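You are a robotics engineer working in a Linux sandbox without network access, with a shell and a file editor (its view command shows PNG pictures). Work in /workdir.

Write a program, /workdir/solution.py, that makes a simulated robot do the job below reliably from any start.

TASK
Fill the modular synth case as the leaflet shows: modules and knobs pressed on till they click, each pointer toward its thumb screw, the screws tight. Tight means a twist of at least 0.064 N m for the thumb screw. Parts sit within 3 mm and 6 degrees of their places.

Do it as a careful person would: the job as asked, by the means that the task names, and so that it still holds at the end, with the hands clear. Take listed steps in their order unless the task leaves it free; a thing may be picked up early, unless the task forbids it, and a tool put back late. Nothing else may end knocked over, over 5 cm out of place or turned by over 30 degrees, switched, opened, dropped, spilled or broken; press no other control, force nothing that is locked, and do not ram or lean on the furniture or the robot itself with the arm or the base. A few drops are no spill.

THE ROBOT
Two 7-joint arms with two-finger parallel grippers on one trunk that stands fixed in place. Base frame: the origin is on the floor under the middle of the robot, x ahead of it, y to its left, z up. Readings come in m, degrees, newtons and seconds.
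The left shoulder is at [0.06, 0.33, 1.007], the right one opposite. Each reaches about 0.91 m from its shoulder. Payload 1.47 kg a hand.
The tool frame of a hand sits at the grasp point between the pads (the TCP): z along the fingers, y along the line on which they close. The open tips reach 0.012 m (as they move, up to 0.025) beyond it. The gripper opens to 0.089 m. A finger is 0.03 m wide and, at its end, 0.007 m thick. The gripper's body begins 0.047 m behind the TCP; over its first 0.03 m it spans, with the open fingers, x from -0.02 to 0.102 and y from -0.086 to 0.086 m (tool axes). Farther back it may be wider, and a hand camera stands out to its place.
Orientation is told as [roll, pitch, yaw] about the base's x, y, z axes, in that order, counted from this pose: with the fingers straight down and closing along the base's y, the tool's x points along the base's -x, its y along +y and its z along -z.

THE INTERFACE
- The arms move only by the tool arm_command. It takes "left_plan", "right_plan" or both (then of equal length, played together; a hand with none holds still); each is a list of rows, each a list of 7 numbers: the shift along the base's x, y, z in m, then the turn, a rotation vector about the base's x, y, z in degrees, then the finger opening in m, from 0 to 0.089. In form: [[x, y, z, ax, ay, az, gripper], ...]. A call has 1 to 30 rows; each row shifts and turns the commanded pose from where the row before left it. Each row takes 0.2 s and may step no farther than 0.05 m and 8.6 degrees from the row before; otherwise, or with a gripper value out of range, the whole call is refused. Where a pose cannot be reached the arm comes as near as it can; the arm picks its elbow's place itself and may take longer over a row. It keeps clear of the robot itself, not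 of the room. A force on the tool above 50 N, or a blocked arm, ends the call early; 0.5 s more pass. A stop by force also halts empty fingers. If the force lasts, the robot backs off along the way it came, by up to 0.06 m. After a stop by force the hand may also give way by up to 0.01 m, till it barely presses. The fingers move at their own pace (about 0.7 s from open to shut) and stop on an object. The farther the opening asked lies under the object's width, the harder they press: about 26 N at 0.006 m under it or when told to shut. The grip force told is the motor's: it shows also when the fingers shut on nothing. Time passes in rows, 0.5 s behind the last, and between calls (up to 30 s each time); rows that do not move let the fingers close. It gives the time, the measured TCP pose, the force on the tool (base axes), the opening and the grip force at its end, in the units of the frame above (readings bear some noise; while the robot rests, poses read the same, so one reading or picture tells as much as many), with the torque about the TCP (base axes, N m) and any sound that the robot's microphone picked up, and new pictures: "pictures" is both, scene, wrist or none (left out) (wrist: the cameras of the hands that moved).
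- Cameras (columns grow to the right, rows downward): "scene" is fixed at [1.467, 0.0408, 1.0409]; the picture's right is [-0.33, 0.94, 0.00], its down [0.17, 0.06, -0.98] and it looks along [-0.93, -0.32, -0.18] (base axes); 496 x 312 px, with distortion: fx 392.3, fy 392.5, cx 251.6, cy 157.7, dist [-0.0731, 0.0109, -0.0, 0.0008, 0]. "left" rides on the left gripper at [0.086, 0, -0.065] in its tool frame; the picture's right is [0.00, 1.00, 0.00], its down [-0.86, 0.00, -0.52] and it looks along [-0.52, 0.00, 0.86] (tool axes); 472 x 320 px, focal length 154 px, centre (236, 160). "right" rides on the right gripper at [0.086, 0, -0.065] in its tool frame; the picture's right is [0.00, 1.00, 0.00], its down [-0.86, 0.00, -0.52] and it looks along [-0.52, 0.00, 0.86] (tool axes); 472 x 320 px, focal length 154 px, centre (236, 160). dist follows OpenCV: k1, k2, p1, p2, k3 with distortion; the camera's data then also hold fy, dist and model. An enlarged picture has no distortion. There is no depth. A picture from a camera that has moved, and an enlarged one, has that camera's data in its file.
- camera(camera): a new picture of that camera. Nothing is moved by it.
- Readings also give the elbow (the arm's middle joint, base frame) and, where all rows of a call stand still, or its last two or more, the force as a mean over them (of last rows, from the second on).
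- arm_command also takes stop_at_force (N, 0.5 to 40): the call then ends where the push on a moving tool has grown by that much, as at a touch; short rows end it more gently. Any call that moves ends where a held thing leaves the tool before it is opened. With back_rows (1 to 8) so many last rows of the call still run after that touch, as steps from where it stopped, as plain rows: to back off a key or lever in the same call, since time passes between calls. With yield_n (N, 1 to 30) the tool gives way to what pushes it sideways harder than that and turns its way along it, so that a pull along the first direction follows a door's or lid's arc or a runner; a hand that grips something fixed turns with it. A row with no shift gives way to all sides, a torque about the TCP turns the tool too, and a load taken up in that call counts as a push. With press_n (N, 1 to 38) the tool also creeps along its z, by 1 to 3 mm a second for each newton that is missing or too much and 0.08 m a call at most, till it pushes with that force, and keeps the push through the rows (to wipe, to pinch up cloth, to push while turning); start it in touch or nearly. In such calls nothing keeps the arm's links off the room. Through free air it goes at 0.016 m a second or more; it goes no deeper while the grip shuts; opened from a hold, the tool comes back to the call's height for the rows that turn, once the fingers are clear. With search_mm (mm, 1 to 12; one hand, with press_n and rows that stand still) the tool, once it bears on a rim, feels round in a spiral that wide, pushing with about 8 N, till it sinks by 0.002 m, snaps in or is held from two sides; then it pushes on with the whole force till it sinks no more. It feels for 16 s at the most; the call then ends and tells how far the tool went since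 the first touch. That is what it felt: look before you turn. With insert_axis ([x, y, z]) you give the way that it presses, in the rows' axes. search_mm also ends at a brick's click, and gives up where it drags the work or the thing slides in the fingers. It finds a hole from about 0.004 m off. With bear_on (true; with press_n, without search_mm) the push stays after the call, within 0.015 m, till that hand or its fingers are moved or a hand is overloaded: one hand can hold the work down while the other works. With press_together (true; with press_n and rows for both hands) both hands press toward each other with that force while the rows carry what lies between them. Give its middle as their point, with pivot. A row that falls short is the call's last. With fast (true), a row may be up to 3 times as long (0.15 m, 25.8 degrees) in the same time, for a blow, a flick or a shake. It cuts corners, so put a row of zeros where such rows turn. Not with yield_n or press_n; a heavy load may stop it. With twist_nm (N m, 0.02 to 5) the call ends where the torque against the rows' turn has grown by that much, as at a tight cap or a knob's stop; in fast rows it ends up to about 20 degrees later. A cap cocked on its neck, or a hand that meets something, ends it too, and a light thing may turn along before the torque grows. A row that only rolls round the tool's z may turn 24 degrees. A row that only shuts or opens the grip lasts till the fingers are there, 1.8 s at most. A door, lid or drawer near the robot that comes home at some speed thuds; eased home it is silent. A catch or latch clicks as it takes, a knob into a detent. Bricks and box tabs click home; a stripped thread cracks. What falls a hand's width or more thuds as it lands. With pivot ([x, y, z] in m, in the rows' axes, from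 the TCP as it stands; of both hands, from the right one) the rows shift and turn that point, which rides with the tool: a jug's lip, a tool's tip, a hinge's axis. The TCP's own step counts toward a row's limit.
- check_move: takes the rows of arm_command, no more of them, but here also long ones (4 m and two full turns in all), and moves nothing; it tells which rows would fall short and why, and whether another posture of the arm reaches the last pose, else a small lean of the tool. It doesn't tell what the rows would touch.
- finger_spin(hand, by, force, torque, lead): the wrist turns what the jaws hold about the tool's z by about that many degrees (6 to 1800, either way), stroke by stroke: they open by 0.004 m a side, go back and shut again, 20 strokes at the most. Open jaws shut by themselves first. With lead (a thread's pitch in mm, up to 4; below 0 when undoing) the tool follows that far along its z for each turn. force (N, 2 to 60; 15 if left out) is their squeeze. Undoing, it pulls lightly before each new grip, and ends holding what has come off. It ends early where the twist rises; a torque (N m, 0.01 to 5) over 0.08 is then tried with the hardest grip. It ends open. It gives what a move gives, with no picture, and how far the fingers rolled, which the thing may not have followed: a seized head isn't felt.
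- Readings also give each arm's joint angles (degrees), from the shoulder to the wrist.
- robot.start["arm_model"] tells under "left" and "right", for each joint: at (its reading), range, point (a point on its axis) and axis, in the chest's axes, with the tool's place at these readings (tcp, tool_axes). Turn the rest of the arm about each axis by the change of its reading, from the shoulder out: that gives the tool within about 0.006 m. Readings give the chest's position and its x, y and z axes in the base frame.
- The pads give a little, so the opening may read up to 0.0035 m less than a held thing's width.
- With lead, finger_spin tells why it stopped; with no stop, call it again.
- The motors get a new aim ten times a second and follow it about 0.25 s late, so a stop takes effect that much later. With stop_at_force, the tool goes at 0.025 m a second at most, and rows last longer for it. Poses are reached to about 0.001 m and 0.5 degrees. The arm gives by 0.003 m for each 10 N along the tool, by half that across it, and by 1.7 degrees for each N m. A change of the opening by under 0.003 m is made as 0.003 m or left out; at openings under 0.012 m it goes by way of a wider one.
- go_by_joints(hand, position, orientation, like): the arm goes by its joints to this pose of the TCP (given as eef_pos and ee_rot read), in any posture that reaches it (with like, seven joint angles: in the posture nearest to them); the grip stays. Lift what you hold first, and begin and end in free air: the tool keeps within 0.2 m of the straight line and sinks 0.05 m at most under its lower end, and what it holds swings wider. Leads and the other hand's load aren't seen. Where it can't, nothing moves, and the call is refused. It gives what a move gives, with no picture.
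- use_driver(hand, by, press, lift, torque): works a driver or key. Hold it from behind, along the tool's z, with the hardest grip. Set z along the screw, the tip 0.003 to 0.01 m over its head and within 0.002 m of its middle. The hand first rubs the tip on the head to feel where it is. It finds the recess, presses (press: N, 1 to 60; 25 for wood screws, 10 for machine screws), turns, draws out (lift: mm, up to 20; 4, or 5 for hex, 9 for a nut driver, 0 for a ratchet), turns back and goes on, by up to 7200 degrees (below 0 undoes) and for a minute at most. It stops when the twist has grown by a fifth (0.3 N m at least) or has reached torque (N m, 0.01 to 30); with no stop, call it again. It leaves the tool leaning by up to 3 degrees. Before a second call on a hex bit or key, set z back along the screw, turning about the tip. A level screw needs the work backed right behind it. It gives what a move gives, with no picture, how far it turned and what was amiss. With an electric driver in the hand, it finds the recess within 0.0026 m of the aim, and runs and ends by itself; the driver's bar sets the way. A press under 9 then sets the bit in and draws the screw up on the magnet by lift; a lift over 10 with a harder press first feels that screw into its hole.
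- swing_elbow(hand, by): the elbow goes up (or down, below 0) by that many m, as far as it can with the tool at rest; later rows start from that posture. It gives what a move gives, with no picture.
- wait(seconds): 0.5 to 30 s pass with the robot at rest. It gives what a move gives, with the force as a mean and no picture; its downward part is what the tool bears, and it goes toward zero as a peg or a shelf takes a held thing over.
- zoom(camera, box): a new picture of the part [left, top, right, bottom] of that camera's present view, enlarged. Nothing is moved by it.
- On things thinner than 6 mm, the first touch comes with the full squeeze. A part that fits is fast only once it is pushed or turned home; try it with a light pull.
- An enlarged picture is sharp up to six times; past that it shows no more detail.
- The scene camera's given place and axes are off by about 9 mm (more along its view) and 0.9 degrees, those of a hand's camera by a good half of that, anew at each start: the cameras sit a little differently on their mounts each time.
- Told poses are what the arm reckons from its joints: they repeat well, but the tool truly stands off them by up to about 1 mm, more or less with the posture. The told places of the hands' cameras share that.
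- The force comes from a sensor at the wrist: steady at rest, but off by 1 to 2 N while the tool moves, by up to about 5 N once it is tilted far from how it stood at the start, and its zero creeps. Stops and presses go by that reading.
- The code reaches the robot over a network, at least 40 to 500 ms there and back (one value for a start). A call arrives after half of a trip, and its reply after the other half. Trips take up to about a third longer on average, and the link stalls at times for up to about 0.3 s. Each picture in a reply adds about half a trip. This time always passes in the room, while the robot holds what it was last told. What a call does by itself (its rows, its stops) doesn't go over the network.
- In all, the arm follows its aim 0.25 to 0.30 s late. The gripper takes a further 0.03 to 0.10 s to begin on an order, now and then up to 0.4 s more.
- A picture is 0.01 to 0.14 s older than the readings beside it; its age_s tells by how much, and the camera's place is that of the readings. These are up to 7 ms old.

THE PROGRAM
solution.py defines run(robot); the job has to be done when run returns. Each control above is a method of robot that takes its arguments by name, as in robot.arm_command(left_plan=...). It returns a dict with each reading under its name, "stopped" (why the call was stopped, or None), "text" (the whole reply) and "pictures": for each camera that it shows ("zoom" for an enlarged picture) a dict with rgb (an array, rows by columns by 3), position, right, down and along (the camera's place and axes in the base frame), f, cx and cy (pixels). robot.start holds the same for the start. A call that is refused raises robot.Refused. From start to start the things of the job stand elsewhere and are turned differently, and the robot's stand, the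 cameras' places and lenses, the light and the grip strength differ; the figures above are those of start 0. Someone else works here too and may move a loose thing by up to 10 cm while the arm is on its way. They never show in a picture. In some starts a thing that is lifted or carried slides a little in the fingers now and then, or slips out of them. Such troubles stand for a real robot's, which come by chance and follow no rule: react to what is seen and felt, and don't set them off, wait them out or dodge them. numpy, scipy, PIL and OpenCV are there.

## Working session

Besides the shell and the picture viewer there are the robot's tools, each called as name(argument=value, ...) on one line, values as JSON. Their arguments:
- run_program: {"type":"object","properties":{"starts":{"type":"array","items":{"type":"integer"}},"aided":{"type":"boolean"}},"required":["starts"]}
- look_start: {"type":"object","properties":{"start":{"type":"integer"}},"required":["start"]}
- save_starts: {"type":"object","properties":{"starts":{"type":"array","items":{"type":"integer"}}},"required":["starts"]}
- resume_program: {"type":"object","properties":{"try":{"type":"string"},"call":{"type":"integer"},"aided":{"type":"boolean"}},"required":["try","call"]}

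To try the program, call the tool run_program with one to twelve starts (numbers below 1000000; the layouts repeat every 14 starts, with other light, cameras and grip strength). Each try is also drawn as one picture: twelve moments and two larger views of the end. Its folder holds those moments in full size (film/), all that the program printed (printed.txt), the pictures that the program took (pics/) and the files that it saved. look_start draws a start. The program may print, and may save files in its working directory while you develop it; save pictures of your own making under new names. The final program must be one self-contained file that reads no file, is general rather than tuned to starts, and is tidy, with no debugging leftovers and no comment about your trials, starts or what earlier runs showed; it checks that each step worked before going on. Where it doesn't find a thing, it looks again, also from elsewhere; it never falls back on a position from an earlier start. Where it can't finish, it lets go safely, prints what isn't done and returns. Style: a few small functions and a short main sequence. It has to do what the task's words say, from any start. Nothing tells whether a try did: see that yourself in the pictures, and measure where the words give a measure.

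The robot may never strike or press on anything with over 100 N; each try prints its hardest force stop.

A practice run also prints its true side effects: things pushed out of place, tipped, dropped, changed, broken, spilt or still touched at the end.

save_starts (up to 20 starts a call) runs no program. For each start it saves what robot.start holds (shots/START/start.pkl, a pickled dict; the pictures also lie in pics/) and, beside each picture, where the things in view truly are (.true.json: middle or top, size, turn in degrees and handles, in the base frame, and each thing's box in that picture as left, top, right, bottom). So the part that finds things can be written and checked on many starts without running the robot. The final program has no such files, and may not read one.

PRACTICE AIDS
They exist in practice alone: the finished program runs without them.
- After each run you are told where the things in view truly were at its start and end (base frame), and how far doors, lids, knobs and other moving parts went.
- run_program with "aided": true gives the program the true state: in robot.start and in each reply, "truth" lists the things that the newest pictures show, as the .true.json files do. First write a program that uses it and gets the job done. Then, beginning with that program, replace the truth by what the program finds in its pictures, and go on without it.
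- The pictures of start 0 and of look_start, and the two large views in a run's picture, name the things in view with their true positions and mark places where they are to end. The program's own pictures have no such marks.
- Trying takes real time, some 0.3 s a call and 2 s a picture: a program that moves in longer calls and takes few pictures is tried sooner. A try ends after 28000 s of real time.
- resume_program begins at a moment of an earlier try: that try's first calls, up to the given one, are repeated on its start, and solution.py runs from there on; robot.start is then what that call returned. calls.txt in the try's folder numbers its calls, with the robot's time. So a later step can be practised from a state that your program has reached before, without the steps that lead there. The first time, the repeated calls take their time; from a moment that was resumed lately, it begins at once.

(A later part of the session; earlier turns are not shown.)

View /workdir/pics/a.png

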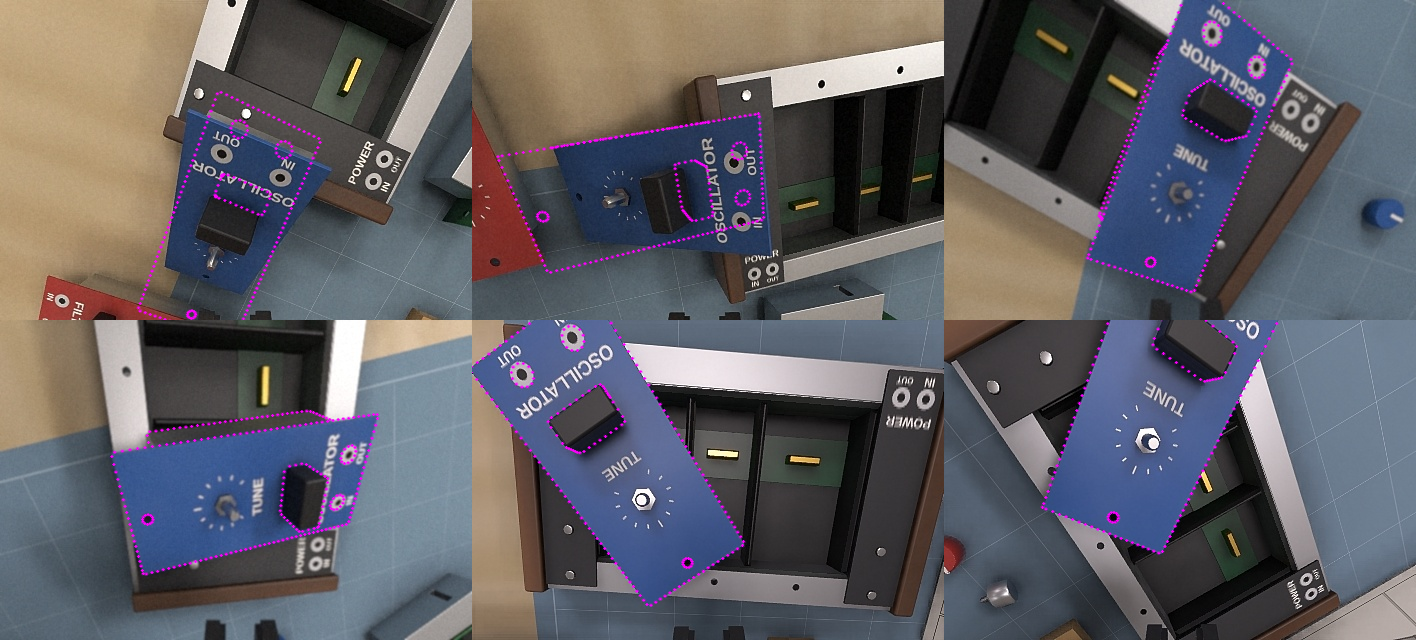

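```bash
cd /workdir && ls && wc -l src/*.py && cat src/00_head.py src/10_shapes.py src/20_vision.py
```

```text
build.sh
dev
lst.py
mont.py
pics
runs
shots
solution.py
src
src_v1
src_v2
src_v3
start0
   65 src/00_head.py
  163 src/10_shapes.py
  106 src/20_vision.py
  113 src/25_chart.py
   61 src/30_arm.py
  159 src/35_hand.py
  136 src/40_plan.py
  228 src/45_look.py
  226 src/50_skills.py
   73 src/60_main.py
 1330 total
"""Fills the modular synth case with the right arm. Lengths are in mm, angles in degrees."""
from contextlib import suppress
from functools import cache
from itertools import islice, product

import cv2
import numpy as np
from numpy.linalg import inv, norm
from scipy.ndimage import gaussian_filter1d, maximum_filter1d
from scipy.spatial import ConvexHull
from scipy.spatial.transform import Rotation


class Trouble(Exception):
    """A step did not work."""


# ---------------------------------------------------------------- poses

X, Y, Z = np.eye(3)
DOWN = np.diag([1., -1, -1, 1])


def pose(point=(0, 0, 0), axes=np.eye(3)):
    T = np.eye(4)
    T[:3, :3], T[:3, 3] = axes, point
    return T


def shift(x=0, y=0, z=0):
    return pose((x, y, z))


def twist(v):
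    return pose(v[:3], Rotation.from_rotvec(v[3:], degrees=True).as_matrix())


def turn(axis, angle):
    return twist(np.r_[0, 0, 0, axis * angle])


def put(T, points):
    return np.asarray(points) @ T[:3, :3].T + T[:3, 3]


def gap(A, B):
    """The shift and the turn that lead from pose A to pose B, in the base's axes."""
    spin = Rotation.from_matrix(B[..., :3, :3] @ np.swapaxes(A[..., :3, :3], -1, -2))
    return np.concatenate([B[..., :3, 3] - A[..., :3, 3], spin.as_rotvec(degrees=True)], -1)


def near(A, B, distance, angle):
    d = gap(A, B)
    return norm(d[:3]) < distance and norm(d[3:]) < angle


def heading(v):
    return np.degrees(np.arctan2(v[1], v[0]))


def lean(azimuth, tilt, roll=0):
    """Tool axes with the fingers tilted from straight down toward the azimuth."""
    return turn(Z, azimuth) @ turn(Y, -tilt) @ turn(Z, roll) @ DOWN


# ---------------------------------------------------------------- shapes

def block(x, y, z, bevel=0):
    """Corners of a box; a single number is a half size about zero."""
    spans = np.array([(-s, s) if np.isscalar(s) else s for s in (x, y, z)], float)
    corners = np.array(list(product(*spans)))
    inward = np.sign(spans.mean(1) - corners) * bevel
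    return np.vstack([corners + inward * (1 - axis) for axis in np.eye(3)])


def circle(x, y, z, radius, n=24):
    a = np.arange(n) * 2 * np.pi / n
    return np.c_[x + radius * np.cos(a), y + radius * np.sin(a), np.full(n, z)]


def lathe(*profile, y=0):
    return np.vstack([circle(0, y, z, radius, 24 if radius > 4 else 12) for radius, z in profile])


def line(a, b, step=3, faces=(Z, -Z)):
    """Edge samples: place, direction and the normals of the two faces that meet there."""
    a, b = np.array(a, float), np.array(b, float)
    n = max(1, round(norm(b - a) / step))
    places = a + (np.arange(n)[:, None] + .5) / n * (b - a)
    return np.stack([places, *(np.tile(v, (n, 1)) for v in ((b - a) / norm(b - a), *faces))], 1)


def loop(points, step=3):
    return np.vstack([line(a, b, step) for a, b in zip(points, np.roll(points, 1, 0))])


class Shape:
    """Convex solids (colour, corners), with the edges of the sharp ones and with the marks that are printed on them."""

    def __init__(self, sharp, blunt=(), marks=(), step=3):
        self.colours, hulls = zip(*((colour, ConvexHull(corners)) for colour, corners in (*sharp, *blunt)))
        self.planes = [np.unique(h.equations.round(6), axis=0) for h in hulls]
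        self.frames = np.array([pose((h.max_bound + h.min_bound) / 2) for h in hulls])
        self.halves = np.array([(h.max_bound - h.min_bound) / 2 for h in hulls])
        self.corners = np.vstack([h.points[h.vertices] for h in hulls])
        self.middle = (self.corners.max(0) + self.corners.min(0)) / 2
        self.radius = norm(self.corners - self.middle, axis=1).max()
        edges = [np.zeros((0, 4, 3)), *marks]
        for hull in hulls[:len(sharp)]:
            normals = hull.equations[:, :3]
            for (i, k), j in np.ndenumerate(hull.neighbors):
                if i < j and normals[i] @ normals[j] < .9999:
                    edges.append(line(*hull.points[np.delete(hull.simplices[i], k)], step, normals[[i, j]]))
        self.edges = np.vstack(edges)

    def crossings(self, starts, ends):
        """Where the lines from the starts (0) to the ends (1) enter and leave each solid."""
        spans = []
        for planes in self.planes:
            outside = starts @ planes[:, :3].T + planes[:, 3] + .15
            rate = (ends - starts) @ planes[:, :3].T + 1e-9
            spans.append([np.where(rate < 0, -outside / rate, -np.inf).max(1), np.where(rate > 0, -outside / rate, np.inf).min(1)])
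        return np.swapaxes(spans, 0, 1)


def case_shape():
    marks = [loop(circle(x, SCREW_Y, 38, 1.65, 12)) for x in BAYS.values()]
    for s in (1, -1):
        marks += [line((-72, s * y, 38), (72, s * y, 38), 4) for y in (48.6, 66.7)]
        marks += [loop(circle(s * x, -51.3, 40.2, 4.65, 12)) for x in (85, 98.2)]
        marks += [line((s * 76.4, y - 7, 40), (s * 76.4, y + 7, 40)) for y in (57, -57)]
    cheeks = [('brown', block(x, 69, (0, 44), 1)) for x in ((-119, -107), (107, 119))]
    walls = [('grey', block(107, y, (0, 37.2))) for y in ((-66.7, -48.5), (48.5, 66.7))]
    walls += [('black', block(x, 64.2, (0, 40))) for x in ((-107, -76.4), (76.4, 107))]
    walls += [(None, block((x - 2, x + 2), 48.5, (0, 34))) for x in DIVIDERS] + [(None, block(107, 60, (0, 8)))]
    return Shape(cheeks, walls, marks, 4)


def module_shape(colour, half, shaft):
    sharp = [('grey', block(half - 2.6, 45, (0, 30))), (colour, block(half, 64.25, (30, 31.7))),
             ('black', block(13, (-26, -14), (31, 52), .9))]
    marks = [loop(circle(0, SCREW_Y, 31.7, 2.5, 12))]
    marks += [loop(circle(s * half * .44, -51.3, 31.8, 4.65, 12)) for s in (1, -1)]
    return Shape(sharp, [('grey', lathe((3, 32), (3, 46), y=SHAFT_Y))] * shaft, marks)


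def knob_shape(colour):
    marks = [line((x, .8, 17.1), (x, 9.2, 17.1), .8) for x in (-.95, .95)] + [loop(circle(0, 0, 17, 9.2)), loop(circle(0, 0, 0, 3.2))]
    return Shape([(colour, lathe((9.8, 0), (9.8, 16), (9.2, 17)))], [('grey', block(1, (0, 9.2), (16, 17.2)))], marks, 2)


def finger_shape(x, y, z, radius):
    """A flat piece of a finger, its end at z with rounded corners."""
    rim = np.vstack([circle(s * (x - radius), z - radius, 0, radius, 16) for s in (1, -1)])[:, :2]
    return np.array([(u, v, w) for (u, w), v in product([*rim, (x, z - 38), (-x, z - 38)], y)])


def finger_tip(opening):
    """How far the finger tips reach beyond the TCP."""
    return np.sqrt(55 ** 2 - (opening / 2 - 9) ** 2) - 29.7


@cache
def hand_shape(opening):
    y, z = opening / 2, finger_tip(opening)
    sharp, blunt = [], [block(26, 52, (-80, -46)), block(38, 52, (-150, -80)), block((-60, -30), 18, (-119, -80))]
    for side in ((1, 1, 1), (1, -1, 1)):
        sharp += [side * finger_shape(half, (y + a, y + b), z - back, r) for half, a, b, back, r in FINGER]
        blunt += [side * block(15, (y + 2, y + 20), (z - 66, z - 38)), side * block(8, (y + 15, y + 43), (z - 88, z - 46))]
    return Shape([('black', s) for s in sharp], [('black', s) for s in blunt], (), 1)


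FINGER = [(14.6, 0, 1.5, 1, 3), (16, 1.5, 6.9, 0, 4), (8.5, 6.9, 12.9, 7.5, 7)]
WIDEST, GAPE, CRUISE, SPIN_REACH = 88, 9, 85, 712
POSTURE_LIMITS = (-90, -40, -25, 30, -125, -35, -180), (90, 180, 25, 180, 125, 180, 180)
MIDDLE_POSTURE = np.array([25, 10, 0, 100, 0, 70])
SCREW_Y, SHAFT_Y, DIVIDERS = 56, 18, (-15.24, 25.4)
BAYS = {'oscillator': -45.72, 'noise': 5.08, 'filter': 50.8}
KNOBS = {'blue knob': 'oscillator', 'red knob': 'filter'}
SCREWS = ('screw 1', 'screw 2', 'screw 3')
SEATS = {**{name: ('case', shift(x, 0, 8)) for name, x in BAYS.items()},
         **{name: (module, shift(0, SCREW_Y, 31.7)) for name, module in zip(SCREWS, BAYS)},
         **{name: (module, shift(0, SHAFT_Y, 34.5)) for name, module in KNOBS.items()}}
SCREW = [('grey', lathe((7.3, 0), (7.9, .7), (7.9, 12.3), (7.3, 13))), ('steel', lathe((.9, -8), (1.9, -6.6), (1.9, 0)))]
SHAPES = {
    'leaflet': Shape([('grey', block(210, (0, 320), (-3, 0)))], [(None, block(208, (2, 318), (-150, -2)))], (), 8),
    'case': case_shape(),
    'oscillator': module_shape('blue', 30.3, True),
    'noise': module_shape('green', 20.15, False),
    'filter': module_shape('red', 25.2, True),
    'block': Shape([('brown', block(54, 18, (0, 16)))], (), [loop(circle(x, 0, 16, 2.6, 12)) for x in (-36, 0, 36)]),
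    **{name: knob_shape(name.split()[0]) for name in KNOBS},
    **dict.fromkeys(SCREWS, Shape(SCREW, (), [loop(circle(0, 0, z, 7.25), .5) for z in (-.1, 13)], 1)),
    'fence': Shape([], [(None, block((-2000, 0), (0, 320), (-150, 0)))]),
    'wall': Shape([], [(None, block(2000, (205, 700), 2000)), (None, block(2000, (0, 205), (0, 4)))]),
    'table': Shape([], [(None, block(2000, 2000, (-500, -3)))]),
}
WRIST = Shape([], [(None, s) for s in (block((70, 110), 22, (-100, -60)), block((30, 95), 10, (-150, -90)), block(44, 44, (-250, -150)))])


def separation(frames, halves, things):
    """The least gap between the things (shape, pose) and each set of boxes (frames, half sizes); below zero they overlap."""
    if len(frames) > 200:
        return np.concatenate([separation(part, halves, things) for part in np.array_split(frames, 2)])
    others = inv(np.vstack([T @ shape.frames for shape, T in things]))
    sizes = np.vstack([shape.halves for shape, _ in things])
    middles = np.tensordot(frames[..., 3], others[:, :3], (-1, -1))
    gaps = norm(np.maximum(abs(middles) - sizes, 0), axis=-1) - norm(halves, axis=1)[:, None]
    i, j, k = np.nonzero(gaps < 20)
    R = others[k, :3, :3] @ frames[i, j, :3, :3]
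    own = R.transpose(0, 2, 1)
    axes = np.concatenate([0 * own + np.eye(3), own, np.cross(np.eye(3)[:, None], own[:, None]).reshape(-1, 9, 3)], 1)
    spans = abs(axes @ middles[i, j, k, :, None]) - abs(axes) @ sizes[k, :, None] - abs(axes @ R) @ halves[j, :, None]
    lengths = norm(axes, axis=2)
    gaps[i, j, k] = np.where(lengths > .05, spans[..., 0] / (lengths + 1e-9), -99).max(1)
    return gaps.min((1, 2))


def rests(name, teetering=False):
    """The ways in which a thing can rest on a level top, the usual one first; also those from which it tips into one of them."""
    tilts = {**dict.fromkeys(SCREWS, [90, 180] + teetering * [115]), **dict.fromkeys(KNOBS, [0, 90, 180] + teetering * [25, 115]),
             **dict.fromkeys(BAYS, [0, 85, -85])}
    ways, shape = [turn(Y, a) for a in tilts.get(name, [0])], SHAPES[name]
    if name == 'leaflet':
        return [turn(X, 56)]
    return [shift(*-put(T, shape.middle)[:2], -put(T, shape.corners)[:, 2].min()) @ T for T in ways]


# ---------------------------------------------------------------- fitting shapes to pictures

class View:
    """A picture of the hand's camera, with the camera's pose and the hand that may hide things in it."""

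    def __init__(self, picture, camera, hand):
        self.rgb = picture['rgb'].astype(np.float32)
        self.f, self.centre = picture['f'], np.array([picture['cx'], picture['cy']]) - .5
        self.camera, self.hand = camera, hand

    def pixels(self, points):
        p = put(inv(self.camera), points)
        return p[..., :2] / np.maximum(p[..., 2:], 1) * self.f + self.centre

    def shows(self, pixels):
        return ((pixels > 2) & (pixels < np.array(self.rgb.shape[1::-1]) - 3)).all(-1)

    def unhidden(self):
        """One at the pixels that the hand does not cover, else zero."""
        rows, columns = self.rgb.shape[:2]
        u, v = np.meshgrid(np.arange(4, columns, 8), np.arange(4, rows, 8))
        rays = put(self.camera, np.stack([u - self.centre[0], v - self.centre[1], 0 * u + self.f], -1).reshape(-1, 3))
        free = ~hidden(rays, self.camera[:3, 3], [self.hand]).reshape(u.shape)
        return cv2.resize(cv2.erode(free.astype(np.float32), np.ones((3, 3))), (columns, rows))

    def sample(self, pixels):
        return cv2.remap(self.rgb, pixels.astype(np.float32), None, cv2.INTER_LINEAR, borderMode=cv2.BORDER_REPLICATE)


def hidden(points, eye, things, beyond=0):
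    """Whether the things cut the lines of sight to the points, or their sequels by that many lengths."""
    cut = np.zeros(len(points), bool)
    for shape, T in things:
        enter, leave = shape.crossings(put(inv(T), points), put(inv(T), eye))
        cut |= (np.maximum(enter, -beyond) < np.minimum(leave, 1)).any(0)
    return cut


def outline(shape, T, eye, others=(), beyond=0):
    """The outline and the marks of a shape, as far as they can be seen from the eye."""
    rays = put(inv(T), eye) - shape.edges[:, 0]
    one, other = np.einsum('nfi,ni->fn', shape.edges[:, 2:], rays / norm(rays, axis=1)[:, None])
    edges = shape.edges[(one * other < 0) & ((one != -other) | (abs(one) > .3))]
    return edges[~hidden(put(T, edges[:, 0]), eye, [(shape, T), *others], beyond)]


def find_edges(view, T, edges, reach, dark):
    """Looks across each edge for the picture's own: gives its normal, its place along that, and its strength."""
    at, ahead, out = (view.pixels(put(T, edges[:, 0] + .1 * v)) for v in (0, edges[:, 1], edges[:, 2] + edges[:, 3]))
    along = (ahead - at) / (norm(ahead - at, axis=1)[:, None] + 1e-9)
    across = along[:, ::-1] * (-1, 1)
    across[((out - at) * across).sum(1) < 0] *= -1
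    step = max(.5, reach / 12)
    offsets = np.arange(-16, 17) * step
    spots = at[:, None] + offsets[:, None] * across[:, None]
    profile = np.mean([view.sample(spots + k * max(1, step) * along[:, None]) for k in range(-2, 3)], 0)
    slope = gaussian_filter1d(profile, max(1, .8 / step), axis=1, order=1)
    strength = np.maximum(slope.mean(2), 0) if dark else norm(slope, axis=2)
    peaks = (strength >= np.roll(strength, 1, 1)) & (strength >= np.roll(strength, -1, 1)) & (abs(offsets) <= reach)
    best = np.argmax(peaks * np.sqrt(strength) * np.exp(-(offsets / reach) ** 2), 1).clip(1, 31)
    a, b, c = (strength[np.arange(len(at)), best + k] for k in (-1, 0, 1))
    offset = offsets[best] + step * np.clip(.5 * (a - c) / np.minimum(a - 2 * b + c, -1e-6), -.5, .5)
    return across, (at * across).sum(1) + offset, peaks.any(1) * np.clip(b / 4, 0, 1)


def align(scene, spread, reaches):
    """Finds the unknowns that put the edges of shapes on those in the pictures, and the share of edges that agree.

    scene(x) lists (view, shape, pose, things that may hide it); spread tells how far each unknown may be from zero."""
    x, prior, share = np.zeros(len(spread)), np.diag(np.array(spread, float) ** -2), 0
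    for reach in reaches:
        found = []
        for (view, shape, T, others), *nudged in zip(scene(x), *(scene(x + d) for d in np.eye(len(x)) * .01)):
            eye, fingers = view.camera[:3, 3], shape is view.hand[0]
            edges = outline(shape, T, eye, others, 3 * fingers)
            edges = edges[view.shows(view.pixels(put(T, edges[:, 0])))]
            if len(edges) > 4:
                width = max(2, reach * view.f / norm(put(T, edges[:, 0].mean(0)) - eye))
                across, target, weight = find_edges(view, T, edges, width, fingers)
                places = np.array([(view.pixels(put(P, edges[:, 0])) * across).sum(1) for P in (T, *(n[2] for n in nudged))])
                found.append(((places[1:] - places[0]).T / .01, places[0] - target, weight, np.full(len(edges), width)))
        if not found:
            return x, 0
        J, miss, weight, width = (np.concatenate(v) for v in zip(*found))
        step = np.zeros(len(x))
        for softness in (.6, .6, .3, .3, .3):
            w = weight / (1 + ((miss + J @ step) / (softness * width)) ** 2) ** 2 / (width / 2) ** 2
            step = np.linalg.solve(J.T @ (J * w[:, None]) + prior, -J.T @ (w * miss) - prior @ x)
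        x += step
        share = np.mean(np.minimum(2 * weight, 1) * (abs(miss + J @ step) < width / 2))
    return x, share


def fit(parts, T, views, others, spread, reaches, axes=np.eye(4)):
    """Refines the pose of a thing made of parts (shape, pose on it); spread is told along and about the axes given."""
    frame = pose(put(T, parts[0][0].middle), axes[:3, :3])
    local = inv(frame) @ T

    def scene(x):
        things = [(shape, frame @ twist(x) @ local @ seat) for shape, seat in parts]
        return [(view, *thing, [view.hand, *things, *others]) for view in views for thing in things]

    x, share = align(scene, spread, reaches)
    return frame @ twist(x) @ local, share
```

```bash
cd /workdir && cat src/25_chart.py src/30_arm.py src/35_hand.py
```

```text
# ---------------------------------------------------------------- searching the table

COLOURS = ('blue', 'red', 'green', 'brown', 'steel', 'grey', 'black')


def colour_shares(shade):
    """How much each pixel looks like each of the colours; shade is the logarithm of its ratio to white."""
    r, g, b = cv2.GaussianBlur(shade, (0, 0), 1).transpose(2, 0, 1)
    dark = -2.5 * (np.maximum(g, np.maximum(r, b)) + .85)
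    plain = 1.5 - 6 * np.hypot(r - g, b - g)
    shares = (3 * (b - r - .42), 3 * (r - g - .35), 4 * (g - np.maximum(r, b)), 3 * np.minimum(g - b - .05, r - g + .1),
              plain, np.minimum(plain, 1 - dark), dark)
    return np.clip(np.stack(shares, -1), 0, 1)


def level_grid(middle, size, cell):
    """Points that cover a level rectangle."""
    x, y = np.meshgrid(*(np.arange(-half, half, cell) for half in size), indexing='ij')
    return np.stack([x, y, 0 * x], -1) + middle


def rough_height(views, grid):
    """The height under the grid at which the fine patterns of all views lie on each other best."""
    def agreement(depth):
        patterns = []
        for view in views:
            pixels = view.pixels(grid - depth * Z)
            shade = np.log(view.sample(pixels).mean(2) + 10)
            fine = cv2.GaussianBlur(shade, (0, 0), .7) - cv2.GaussianBlur(shade, (0, 0), 1)
            patterns.append(np.tanh(300 * fine) * view.shows(pixels))
        return np.mean(np.sum(patterns, 0) ** 2 - np.sum(np.square(patterns), 0))

    return grid[0, 0, 2] - max(np.arange(120, 450, 8), key=agreement)


def top_view(shape, T, cell):
    """What a resting thing shows from above: some samples of its edges, and some spots of each of its colours."""
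    random = np.random.default_rng(0)
    edges = shape.edges @ T[:3, :3].T + np.outer((1, 0, 0, 0), T[:3, 3])
    edges = edges[((edges[:, 2, 2] > .02) != (edges[:, 3, 2] > .02)) & (abs(edges[:, 1, 2]) < .9) & (edges[:, 0, 2] < 64)]
    edges = random.permutation(edges[~hidden(edges[:, 0], 1e5 * Z, [(shape, T)])])[:80]
    corners = put(T, shape.corners)
    floor = random.uniform(corners.min(0), corners.max(0), (900, 3)) * (1, 1, 0)
    enter, leave = shape.crossings(put(inv(T), floor), put(inv(T), floor + Z))
    tops = np.where(enter < leave, leave, -1)
    points, colours = floor + tops.max(0)[:, None] * Z, np.array(shape.colours)[tops.argmax(0)]
    spots = {colour: points[(colours == colour) & (abs(points[:, 2] - 32) < 32)] for colour in COLOURS}
    least = 900 * 6 * cell ** 2 / np.ptp(corners[:, :2], axis=0).prod()
    return edges, {colour: points[:24] for colour, points in spots.items() if len(points) > least}


class Chart:
    """What some views show of edges and colours, laid out on level planes over a grid on the table."""

    def __init__(self, views, grid, white):
        self.grid, self.cell = grid, norm(grid[0, 1] - grid[0, 0])
        self.planes = np.zeros((17, len(COLOURS) + 2, *grid.shape[:2]), np.float32)
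        seen = np.zeros_like(self.planes[:, :1])
        for view in views:
            shade = np.log((view.rgb + 8) / (white + 8))
            pictures = cv2.GaussianBlur(shade, (0, 0), .8), colour_shares(shade), view.unhidden()
            for layer in range(17):
                pixels = view.pixels(grid + 4 * layer * Z).astype(np.float32)
                shade, colours, shown = (cv2.remap(picture, pixels, None, cv2.INTER_LINEAR) for picture in pictures)
                dx, dy = (cv2.Sobel(shade, -1, k, 1 - k) for k in (0, 1))
                edge = np.stack([dx * dx - dy * dy, 2 * dx * dy, dx * dx + dy * dy]).sum(-1)
                shown = cv2.erode(shown, np.ones((3, 3)))
                self.planes[layer] += shown * np.vstack([colours.transpose(2, 0, 1), edge[:2] / (edge[2] + .3)])
                seen[layer] += shown
        self.planes /= seen + .1

    def match(self, shape, rest):
        """For each cell, the best agreement of a thing that rests there, and its yaw."""
        edges, spots = top_view(shape, rest, self.cell)
        size, pad = self.grid.shape[:2], int((shape.radius + 50) / self.cell)
        planes = np.pad(self.planes, ((0, 0), (0, 0), (pad, pad), (pad, pad)))

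        def mean(points, channel, weights=1):
            total = np.zeros(size, np.float32)
            cells = np.rint(points / (self.cell, self.cell, 4) + (pad, pad, 0)).astype(int)
            for (i, j, layer), weight in zip(cells, np.broadcast_to(weights, len(cells)) / len(cells)):
                cv2.scaleAdd(planes[layer, channel, i:i + size[0], j:j + size[1]], weight, total, total)
            return total

        best, yaws = np.zeros(size), np.zeros(size)
        for yaw in np.linspace(0, 360, 2 * int(min(shape.radius, 140) / 2 + 8), endpoint=False):
            spin, double = turn(Z, yaw), np.radians(2 * (heading(edges[:, 1].T) + yaw))
            score = -mean(put(spin, edges[:, 0]), -2, np.cos(double)) - mean(put(spin, edges[:, 0]), -1, np.sin(double))
            for colour, points in spots.items():
                share = mean(put(spin, points), COLOURS.index(colour))
                if shape.radius < 30 and colour == shape.colours[0]:
                    share -= mean(put(spin, circle(*put(rest, shape.middle), shape.radius + 3, 16)), COLOURS.index(colour))
                score *= np.maximum(share + .05, 0) ** (1 / len(spots))
            yaws[score > best] = yaw
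            best = np.maximum(best, score)
        return best, yaws

    def candidates(self, shape, ways, free, apart):
        """The scores and poses at which a thing matches in the free cells, some way apart, the best first."""
        scores, yaws = np.swapaxes([self.match(shape, rest) for rest in ways], 0, 1)
        scores *= free
        while scores.max() > .05:
            k, *cell = np.unravel_index(scores.argmax(), scores.shape)
            place = self.grid[(*cell,)]
            yield scores.max(), shift(*place) @ turn(Z, yaws[(k, *cell)]) @ ways[k]
            scores[:, norm(self.grid - place, axis=2) < apart] = 0


def white_of(views):
    sample = np.vstack([view.rgb[::4, ::4].reshape(-1, 3) for view in views])
    return np.median(sample[sample.min(1) >= np.percentile(sample.min(1), 98)], 0)


# ---------------------------------------------------------------- the arm

class Linkage:
    """Forward and inverse kinematics of the right arm, for many postures at once."""

    def __init__(self, start):
        model = start['arm_model']['right']
        chest = pose(np.multiply(start['chest position'], 1000), np.transpose(start['chest axes']))
        self.at = np.array(model['at'])
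        self.points = put(chest, np.multiply(model['point'], 1000))
        self.axes = np.array(model['axis']) @ chest[:3, :3].T
        self.axes /= norm(self.axes, axis=1)[:, None]
        self.tool = chest @ pose(np.multiply(model['tcp'], 1000), np.transpose(model['tool_axes']))
        self.low, self.high = np.clip((np.array(model['range']) + (8, -8)).T, *POSTURE_LIMITS)
        self.shoulder = self.points[0]

    def forward(self, q):
        """The tool's poses, and the joints' places and axes."""
        T, points, axes = np.tile(np.eye(4), (len(q), 1, 1)), [], []
        for point, axis, angle in zip(self.points, self.axes, (q - self.at).T):
            points.append(T[:, :3, :3] @ point + T[:, :3, 3])
            axes.append(T[:, :3, :3] @ axis)
            T[:, :3, :3] = T[:, :3, :3] @ Rotation.from_rotvec(angle[:, None] * axis, degrees=True).as_matrix()
            T[:, :3, 3] = points[-1] - T[:, :3, :3] @ point
        return T @ self.tool, np.stack(points, 1), np.stack(axes, 1)

    def solve(self, goals, q=None):
        """Postures for the tool poses, near q or else with the elbow up, and whether they reach them."""
        rounds = 30 if q is None else 12
        q = self.guess(goals) if q is None else np.array(np.broadcast_to(q, (len(goals), 7)))
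        for left in range(rounds, -1, -1):
            T, points, axes = self.forward(q)
            error = gap(T, goals) * (1, 1, 1, 4, 4, 4)
            if not left:
                return q, norm(error, axis=1) < .5
            J = np.concatenate([np.cross(axes, T[:, None, :3, 3] - points) * np.pi / 180, 4 * axes], 2)
            push = (J @ error[..., None])[..., 0]
            J[((q <= self.low) & (push < 0)) | ((q >= self.high) & (push > 0))] = 0
            relax = -q * (0, 0, .15, 0, .03, 0, 0) * (left > 12)
            rest = error[..., None] - J.transpose(0, 2, 1) @ relax[..., None]
            step = relax + (J @ np.linalg.solve(J.transpose(0, 2, 1) @ J + .03 * np.eye(6), rest))[..., 0]
            q = np.clip(q + step / np.maximum(1, abs(step).max(1, keepdims=True) / 15), self.low, self.high)

    def guess(self, goals):
        """Rough postures, from the place of the wrist."""
        wrist = goals[:, :3, 3] - 247 * goals[:, :3, 2] - self.shoulder
        azimuth, distance = heading(wrist.T), norm(wrist, axis=1)
        bend = 2 * np.degrees(np.arccos(np.clip((distance + 76 * goals[:, 2, 2]) / 649, .3, .98)))
        q = np.zeros((len(goals), 7))
        q[:, 0], q[:, 3] = azimuth, bend + 23
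        q[:, 1] = 80 - np.degrees(np.arcsin(wrist[:, 2] / distance)) - .55 * bend
        q[:, 5] = 180 - q[:, 1] - q[:, 3]
        T, _, axes = self.forward(q)
        forearm, hinge = axes[:, 4], axes[:, 5]
        side, ahead = ((goals[:, :3, 2] * v).sum(1) for v in (hinge, np.cross(hinge, forearm)))
        sign = np.where((ahead < -abs(side) - .05) & (ahead > -.6), -1, 1)
        q[:, 4] = np.degrees(np.arctan2(sign * side, sign * ahead + .2))
        q[:, 5] = sign * np.degrees(np.arccos(np.clip((goals[:, :3, 2] * forearm).sum(1), -1, 1)))
        T, _, axes = self.forward(q)
        q[:, 6] = (gap(T, goals)[:, 3:] * axes[:, 6]).sum(1)
        return np.clip(q, self.low, self.high)


class Arm:
    """The right arm: its readings, its plain moves, its camera and what it knows of the things around it."""

    def __init__(self, robot):
        self.robot, self.linkage, self.sounds = robot, Linkage(robot.start), ''
        self.read(robot.start)
        self.lens = lens = robot.start['pictures']['right']
        axes = Rotation.from_matrix(np.transpose([lens['right'], lens['down'], lens['along']])).as_matrix()
        self.mount = inv(self.tool) @ pose(np.multiply(lens['position'], 1000), axes)
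        self.asked, self.failures = WIDEST, 0
        self.places, self.bases, self.fast = {}, {}, set()
        self.held = self.grasp = self.origin = self.white = self.grid = self.bench = None

    def read(self, reply):
        axes = Rotation.from_euler('xyz', reply['right_ee_rot'], degrees=True).as_matrix() * (-1, 1, -1)
        self.tool = pose(np.multiply(reply['right_eef_pos'], 1000), axes)
        self.opening = reply['right_gripper_width'] * 1000
        self.joints = np.array(reply['right_joint angles'])
        self.sounds += str(reply.get('heard') or '')
        return reply

    def do(self, control, **arguments):
        try:
            return self.read(getattr(self.robot, control)(**arguments))
        except self.robot.Refused as refusal:
            raise Trouble(f'{control} was refused: {refusal}')

    def follow(self, *path, pace=45, rest=0, **options):
        """Goes straight from pose to pose, and gives the last reply."""
        rows = []
        for A, B in zip((self.tool, *path), path):
            d = gap(A, B)
            n = int(max(norm(d[:3]) / pace, norm(d[3:]) / min(8, pace))) + 1
            rows += [[*d[:3] / n / 1000, *d[3:] / n, self.asked / 1000]] * n
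        rows += [[0] * 6 + [self.asked / 1000]] * rest
        for i in range(0, len(rows), 30):
            reply = self.do('arm_command', right_plan=np.array(rows[i:i + 30]).tolist(), **options)
            if reply['stopped']:
                break
        return reply

    def grip(self, opening):
        self.asked = opening
        self.follow(rest=1)

    def view(self, point, radius):
        """A picture that is enlarged to a ball round the point."""
        p = put(inv(self.tool @ self.mount), point)
        size, f = np.array(self.lens['rgb'].shape[1::-1]), self.lens['f']
        half = size / 2 * np.clip(2 * f * radius * norm(p) / p[2] ** 2 / size[1], 1 / 6, 1)
        middle = np.clip(p[:2] / p[2] * f + (self.lens['cx'], self.lens['cy']), half, size - half)
        picture = self.robot.zoom(camera='right', box=[*(middle - half).tolist(), *(middle + half).tolist()])
        return View(picture['pictures']['zoom'], self.tool @ self.mount, (hand_shape(round(self.opening, 1)), self.tool))

    def things(self, *but):
        return [(SHAPES[name], T) for name, T in self.places.items() if name not in (self.held, *but)]

    def riders(self, name):
        """The things that sit on a thing, and those that sit on them."""
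        return [rider for child, base in self.bases.items() if base == name for rider in (child, *self.riders(child))]

    def note(self, name, T):
        """Records the new place of a thing and of its riders."""
        for rider in self.riders(name):
            self.places[rider] = T @ inv(self.places[name]) @ self.places[rider]
        self.places[name] = T

    def outline(self, opening, load):
        """The frames and half sizes of the boxes round the hand and its load, and their corners, in the tool's axes."""
        parts = [(hand_shape(round(opening)), np.eye(4)), (WRIST, np.eye(4)), *([load] if load else [])]
        return [np.vstack(v) for v in zip(*((T @ shape.frames, shape.halves, put(T, shape.corners)) for shape, T in parts))]

    def load(self):
        return self.held and (SHAPES[self.held], inv(self.grasp))

    def raised(self, tools, height=CRUISE):
        """The tool poses, lifted till the hand and its load pass over everything on the table."""
        tools = np.array(tools)
        lowest = (tools[:, 2, :3] @ self.outline(self.asked, self.load())[2].T).min(1)
        tools[:, 2, 3] = np.maximum(tools[:, 2, 3], self.places['table'][2, 3] + height - lowest)
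        return tools

    def room(self, tools, q, opening, things, load=None):
        """The least gap between the things and the arm, at each tool pose with its posture."""
        frames, halves, _ = self.outline(opening, load)
        reached, joints, axes = self.linkage.forward(q)
        links = np.tile(np.eye(4), (len(q), 3, 1, 1))
        elbow, wrist = joints[:, 3] - 75 * axes[:, 3], joints[:, 5] + tools[:, :3, 3] - reached[:, :3, 3]
        links[..., :3, 3] = np.stack([elbow, (elbow + wrist) / 2, wrist], 1)
        frames = np.concatenate([tools[:, None] @ frames, links], 1)
        return separation(frames, np.vstack([halves, np.full((3, 3), 52)]), things)

    def rate(self, tools, opening, things):
        """The room at each tool pose, far below zero where it or the way down to it is out of reach, and the postures."""
        room = np.full(len(tools), -99.)
        if not len(tools):
            return room, np.zeros((0, 7))
        high = self.raised(tools)
        high[:, 2, 3] = np.maximum(high[:, 2, 3], tools[:, 2, 3] + 90)
        q, good = self.linkage.solve(tools)
        if good.any():
            above, reached = self.linkage.solve(high[good], q[good])
            gaps = np.minimum(self.room(tools[good], q[good], opening, things), self.room(high[good], above, opening, things))
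            room[good] = np.where(reached, gaps, -99)
        return room, q

    def move(self, *path, **options):
        stopped = self.follow(*path, **options)['stopped']
        if stopped:
            raise Trouble(f'a move was {stopped}')

    def settle(self, goal):
        for _ in range(3):
            self.move(goal, pace=8, rest=2, stop_at_force=10)
            if near(self.tool, goal, .7, .5):
                return
        if not near(self.tool, goal, 2.5, 1.5):
            raise Trouble('the hand did not get to its place')

    def rise(self):
        high = self.raised([self.tool])[0]
        if not near(self.tool, high, 3, 1):
            self.move(high)

    def skimming(self, path, q):
        """The path at the least heights that leave room, so that a load cannot fall far."""
        levels = np.array([self.raised(shift(z=-999) @ path, height) for height in range(CRUISE, 30, -10)])
        roomy = [self.room(level, q, self.opening, self.things(), self.load()) > 15 for level in levels[1:]]
        return levels[-maximum_filter1d(-np.cumprod(roomy, 0).sum(0), 3), range(len(path))]

    def route(self, goal, end):
        """Tool poses along the short way of the joints to the end posture, or round by the middle, high enough to be free."""
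        steps = max(abs(end - self.joints).max() / 7, norm(gap(self.tool, goal)[:2]) / (18 if self.held else 40))
        t = np.linspace(0, 1, int(steps) + 3)[:, None]
        detour = np.r_[MIDDLE_POSTURE - (self.joints + end)[:6] / 2, 0]
        for share in (0, .4, .8, 1.2):
            q = self.joints + t * (end - self.joints) + share * 4 * t * (1 - t) * detour
            path = self.raised([self.tool, *self.linkage.forward(q[1:-1])[0], goal])
            room = self.room(path, q, self.opening, self.things(), self.load())
            if room.min() > min(12, room[0] - 2, room[-1] - 2):
                return self.skimming(path, q) if self.held else path
        raise Trouble('there is no free way')

    def travel(self, goal):
        """Rises and goes till the tool is at or over the goal; sets the posture right where the arm has twisted itself."""
        (end,), _ = self.linkage.solve(self.raised([goal]))
        path = self.route(goal, end)
        if not near(self.tool, path[0], 3, 1):
            self.move(path[0], pace=20 if self.held else 45)
        self.move(*path[1:], rest=2)
        if abs(self.joints - self.linkage.solve(path[-1:], end)[0]).max() > 25:
            angles = Rotation.from_matrix(path[-1, :3, :3] * (-1, 1, -1)).as_euler('xyz', degrees=True)
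            self.do('go_by_joints', hand='right', position=(path[-1, :3, 3] / 1000).tolist(), orientation=angles.tolist(), like=end.tolist())
        if not near(self.tool, path[-1], 5, 3):
            raise Trouble('the hand did not get to its place')
```

```bash
cd /workdir && cat src/40_plan.py
```

```text
# ---------------------------------------------------------------- choosing grasps

def faces(name):
    """Where the pads may take a thing: how firmly, a frame with y across them, half sizes along its x and z, and the width."""
    handle, ends = shift(0, -20, 42), turn(X, 90) @ turn(Y, -90)
    if name in BAYS:
        return [(1, handle, 13, 10, 12), (1, handle @ turn(Z, 90), 6, 10, 26), (1, shift(0, 12, 16) @ turn(X, 90), 17, 20, 32)]
    if name in KNOBS:
        return [(1, shift(z=8.5), 1, 8.5, 20), (.6, shift(z=8.5) @ ends, 5, 5, 17)]
    return [(1, shift(z=6.5), 1, 5.5, 16), (.3, shift(z=2.5) @ ends, 2, 2, 21)]


def face_grasps(name, face, half_x, half_z, width):
    """For each slant of the fingers, the grasps that cover most of a face and keep off the thing and what it rests on."""
    spots = np.array(list(product(np.linspace(-half_x, half_x, 9), [0], np.linspace(-half_z, half_z, 12), [1])))
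    hand, tip, floors = hand_shape(width + GAPE), finger_tip(width), np.array([np.eye(4), *rests(name, True)])[:, 2]
    offsets = np.array([shift(x, 0, z - tip) for x, z in product(range(-20, 21), range(-4, 19))])
    ends = np.c_[hand.corners, np.ones(len(hand.corners))][hand.corners[:, 2] > 10]
    for slant in range(-140, 141, 5) if name in BAYS else range(-180, 1 if half_x == 1 else 180, 10):
        tools = face @ turn(Y, slant) @ DOWN @ offsets
        x, _, z, _ = (inv(tools) @ face @ spots.T).transpose(1, 0, 2)
        cover = ((abs(x) < 13.5) & (z < tip - 2)).mean(1)
        cover *= separation(tools[:, None] @ hand.frames[:6], hand.halves[:6], [(SHAPES[name], np.eye(4))]) > 2.5
        worth = cover - .002 * np.hypot(x.mean(1), z.mean(1) - tip + 9)
        heights = (floors @ tools @ ends.T).min(2).T
        clear = np.vstack([heights > 2.4, heights > (0 if name in SCREWS else 2.4)])
        sides = [True, x.mean(1) > 10, x.mean(1) < -10][:3 if name not in BAYS and slant % 90 == 0 else 1]
        for k in {np.argmax(worth * a * b * side) for a in clear for b in clear for side in sides}:
            if cover[k] > .3:
                yield tools[k], cover[k] / (1 + (x[k].mean() / 14) ** 2)


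@cache
def grasps(name):
    """The tool's poses in the frame of a thing, with the width and the firmness of each; a round face is taken from all sides."""
    found = [(turn(Z, spin) @ tool @ turn(Z, flip), width, firmness * cover)
             for firmness, face, half_x, half_z, width in faces(name) for tool, cover in face_grasps(name, face, half_x, half_z, width)
             for spin in range(0, 360 if half_x == 1 else 1, 15 if name in KNOBS else 30) for flip in (0, 180)]
    return [np.array(column) for column in zip(*found)]


def strain(arm, name, places, things, usable=True):
    """How awkward each grasp is with the thing at each of the places; infinite where it cannot be used."""
    tools, widths, firmness = grasps(name)
    tools = np.array(places)[:, None] @ tools
    tilt = np.degrees(np.arccos(-tools[..., 2, 2].clip(-1, 1)))
    cost = np.full(tilt.shape, np.inf)
    for width in set(widths):
        tried = usable & (widths == width) & (tilt < 86) & (abs(tools[..., 2, 1]) < .2)
        distinct, index = np.unique(tools[tried].round(4), axis=0, return_inverse=True)
        room, q = (v[index] for v in arm.rate(distinct, width + GAPE, things))
        cramp = (abs(q[:, [2, 4, 6]] / (100, 100, 150)) ** 2).sum(1) + (40 / q[:, 3]) ** 4 + np.exp(-abs(q[:, 5]) / 12)
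        cost[tried] = np.where(room > 1.2, 3 / room.clip(1, 12) + cramp, np.inf)
    return cost + (tilt / 45) ** 2 + 1 / firmness + arm.failures * np.random.default_rng(arm.failures).random(cost.shape)


def free_spot(arm, name, shunned=()):
    """The roomiest place that is handy to the arm and lies among the things, so on the table."""
    grid = level_grid(arm.grid.mean((0, 1)), (330, 440), 15).reshape(-1, 3)
    grid = grid[(grid[:, :2] @ arm.bench[:, :2].T + arm.bench[:, 2]).max(1) < -.6 * SHAPES[name].radius]
    frames = np.array([[shift(*point + 8 * Z)] for point in grid])
    room = separation(frames, np.ones((1, 3)), [*arm.things(name, 'table'), *shunned])
    distance = norm((grid - arm.linkage.shoulder)[:, :2], axis=1)
    return shift(*grid[np.argmax(np.minimum(room - SHAPES[name].radius, 60) - .3 * abs(distance - 540))])


def stages(arm, name, shunned=()):
    """Where a thing may be put down to take it anew, in its usual way first: (what it rests on, its pose on that)."""
    spot = inv(arm.places['table']) @ free_spot(arm, name, shunned)
    return [('table', spot @ turn(Z, yaw) @ rest) for rest in rests(name, True) for yaw in range(0, 360, 30)]


def plan(arm, name, goals, usable=True):
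    """The grasp and the seat for the next carry toward a goal, which takes a usable grasp, and whether that seat is a goal."""
    def costs(seats, usable=True):
        return strain(arm, name, [arm.places[base] @ T for base, T in seats], arm.things(name), usable)

    taking = strain(arm, name, [arm.places[name]], arm.things(name))[0]
    seats, onward, staging = goals, costs(goals, usable & np.isfinite(taking)), None
    for _ in range(4 * np.isfinite(taking).any()):
        seat, grasp = np.unravel_index(np.argmin(taking + onward), onward.shape)
        if np.isfinite(taking[grasp] + onward[seat, grasp]):
            return grasp, seats[seat], seats is goals
        if staging is None:
            seats, onward = stages(arm, name), costs(goals, usable)
            staging = costs(seats)
        onward = staging + (staging + onward.min(0)).min(1, keepdims=True)


def plan_tow(arm, name):
    """The pose of the shut hand with its lowest edge on the top of a far module, and the free way toward the robot."""
    shape, T = SHAPES[name], arm.places[name]
    body = put(T @ shape.frames[0], block(*shape.halves[0]))
    spot = put(T, (0, 10, 15))
    azimuth = heading(spot - arm.linkage.shoulder)
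    tools = np.array([lean(azimuth, tilt) for tilt in range(20, 65, 5)])
    for tool in tools:
        tips = put(tool, hand_shape(0).corners)
        tool[:3, 3] = np.r_[spot[:2], body[:, 2].max()] - tips[tips[:, 2] < tips[:, 2].min() + .5].mean(0)
    room, q = arm.rate(tools, 0, arm.things(name))
    ways = np.arange(0, 70, 5)[:, None] * put(turn(Z, azimuth), -X)
    free = separation(np.array([shift(*way) @ T @ shape.frames for way in ways]), shape.halves, arm.things(name, 'table')) > 5
    if room.max() < 2 or not free[2]:
        raise Trouble(f'the {name} is out of reach')
    return tools[np.argmax((room > 2) * np.minimum(q[:, 3], 45))], ways[np.cumprod(free[1:]).sum()]


def axial_grasps(name, slant):
    """Which grasps have a round thing in the middle of the pads, and slant from its axis by no more than that."""
    things = inv(grasps(name)[0])
    return (things[:, 2, 2] < -np.cos(np.radians(slant))) & (abs((things @ (0, 0, 8, 1))[:, 0]) < 3)


def holes_handy(arm, cases, reach):
    """Whether the upright hand can turn all screws with the case at each of the poses."""
    holes = cases[:, None] @ np.array([shift(x, SCREW_Y, 40) for x in BAYS.values()])
    clear = separation(holes, np.ones((3, 3)), [(SHAPES['leaflet'], arm.places['leaflet'])]) > 45
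    return clear & (norm(holes[..., :2, 3] - arm.linkage.shoulder[:2], axis=2).max(1) < reach)


def plan_slide(arm):
    """The poses along the easiest slide of the case that makes its holes handy, and the small things in its way."""
    lengths, rates = np.arange(0, 300, 8), np.array([0, .15, -.15, .3, -.3, .5, -.5])
    ways = np.array([[[shift(*put(turn(Z, a), d * X)) @ arm.places['case'] @ turn(Z, rate * d) for d in lengths]
                      for rate in rates] for a in range(0, 360, 10)])
    cases, size = ways.reshape(-1, 4, 4), ways.shape[:3]
    cost = np.where(holes_handy(arm, cases, SPIN_REACH - 14).reshape(size), lengths * (1 + 3 * abs(rates[:, None])), np.inf)
    swept = {}
    for name in set(arm.places) - set(arm.bases) - {'case', 'table', 'wall', 'fence'}:
        gaps = separation(cases[:, None] @ shift(z=22), np.array([[119, 69, 22]]), [(SHAPES[name], arm.places[name])]).reshape(size)
        swept[name] = np.logical_or.accumulate(gaps < np.minimum(12, gaps[..., :1] - .5), 2)
        cost[swept[name]] += 150 if SHAPES[name].radius < 30 else np.inf
    a, rate, end = best = np.unravel_index(cost.argmin(), size)
    if np.isinf(cost[best]):
        raise Trouble('there is no room to draw the case nearer')
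    return ways[a, rate, :end + 1], [name for name in swept if swept[name][best]]
```

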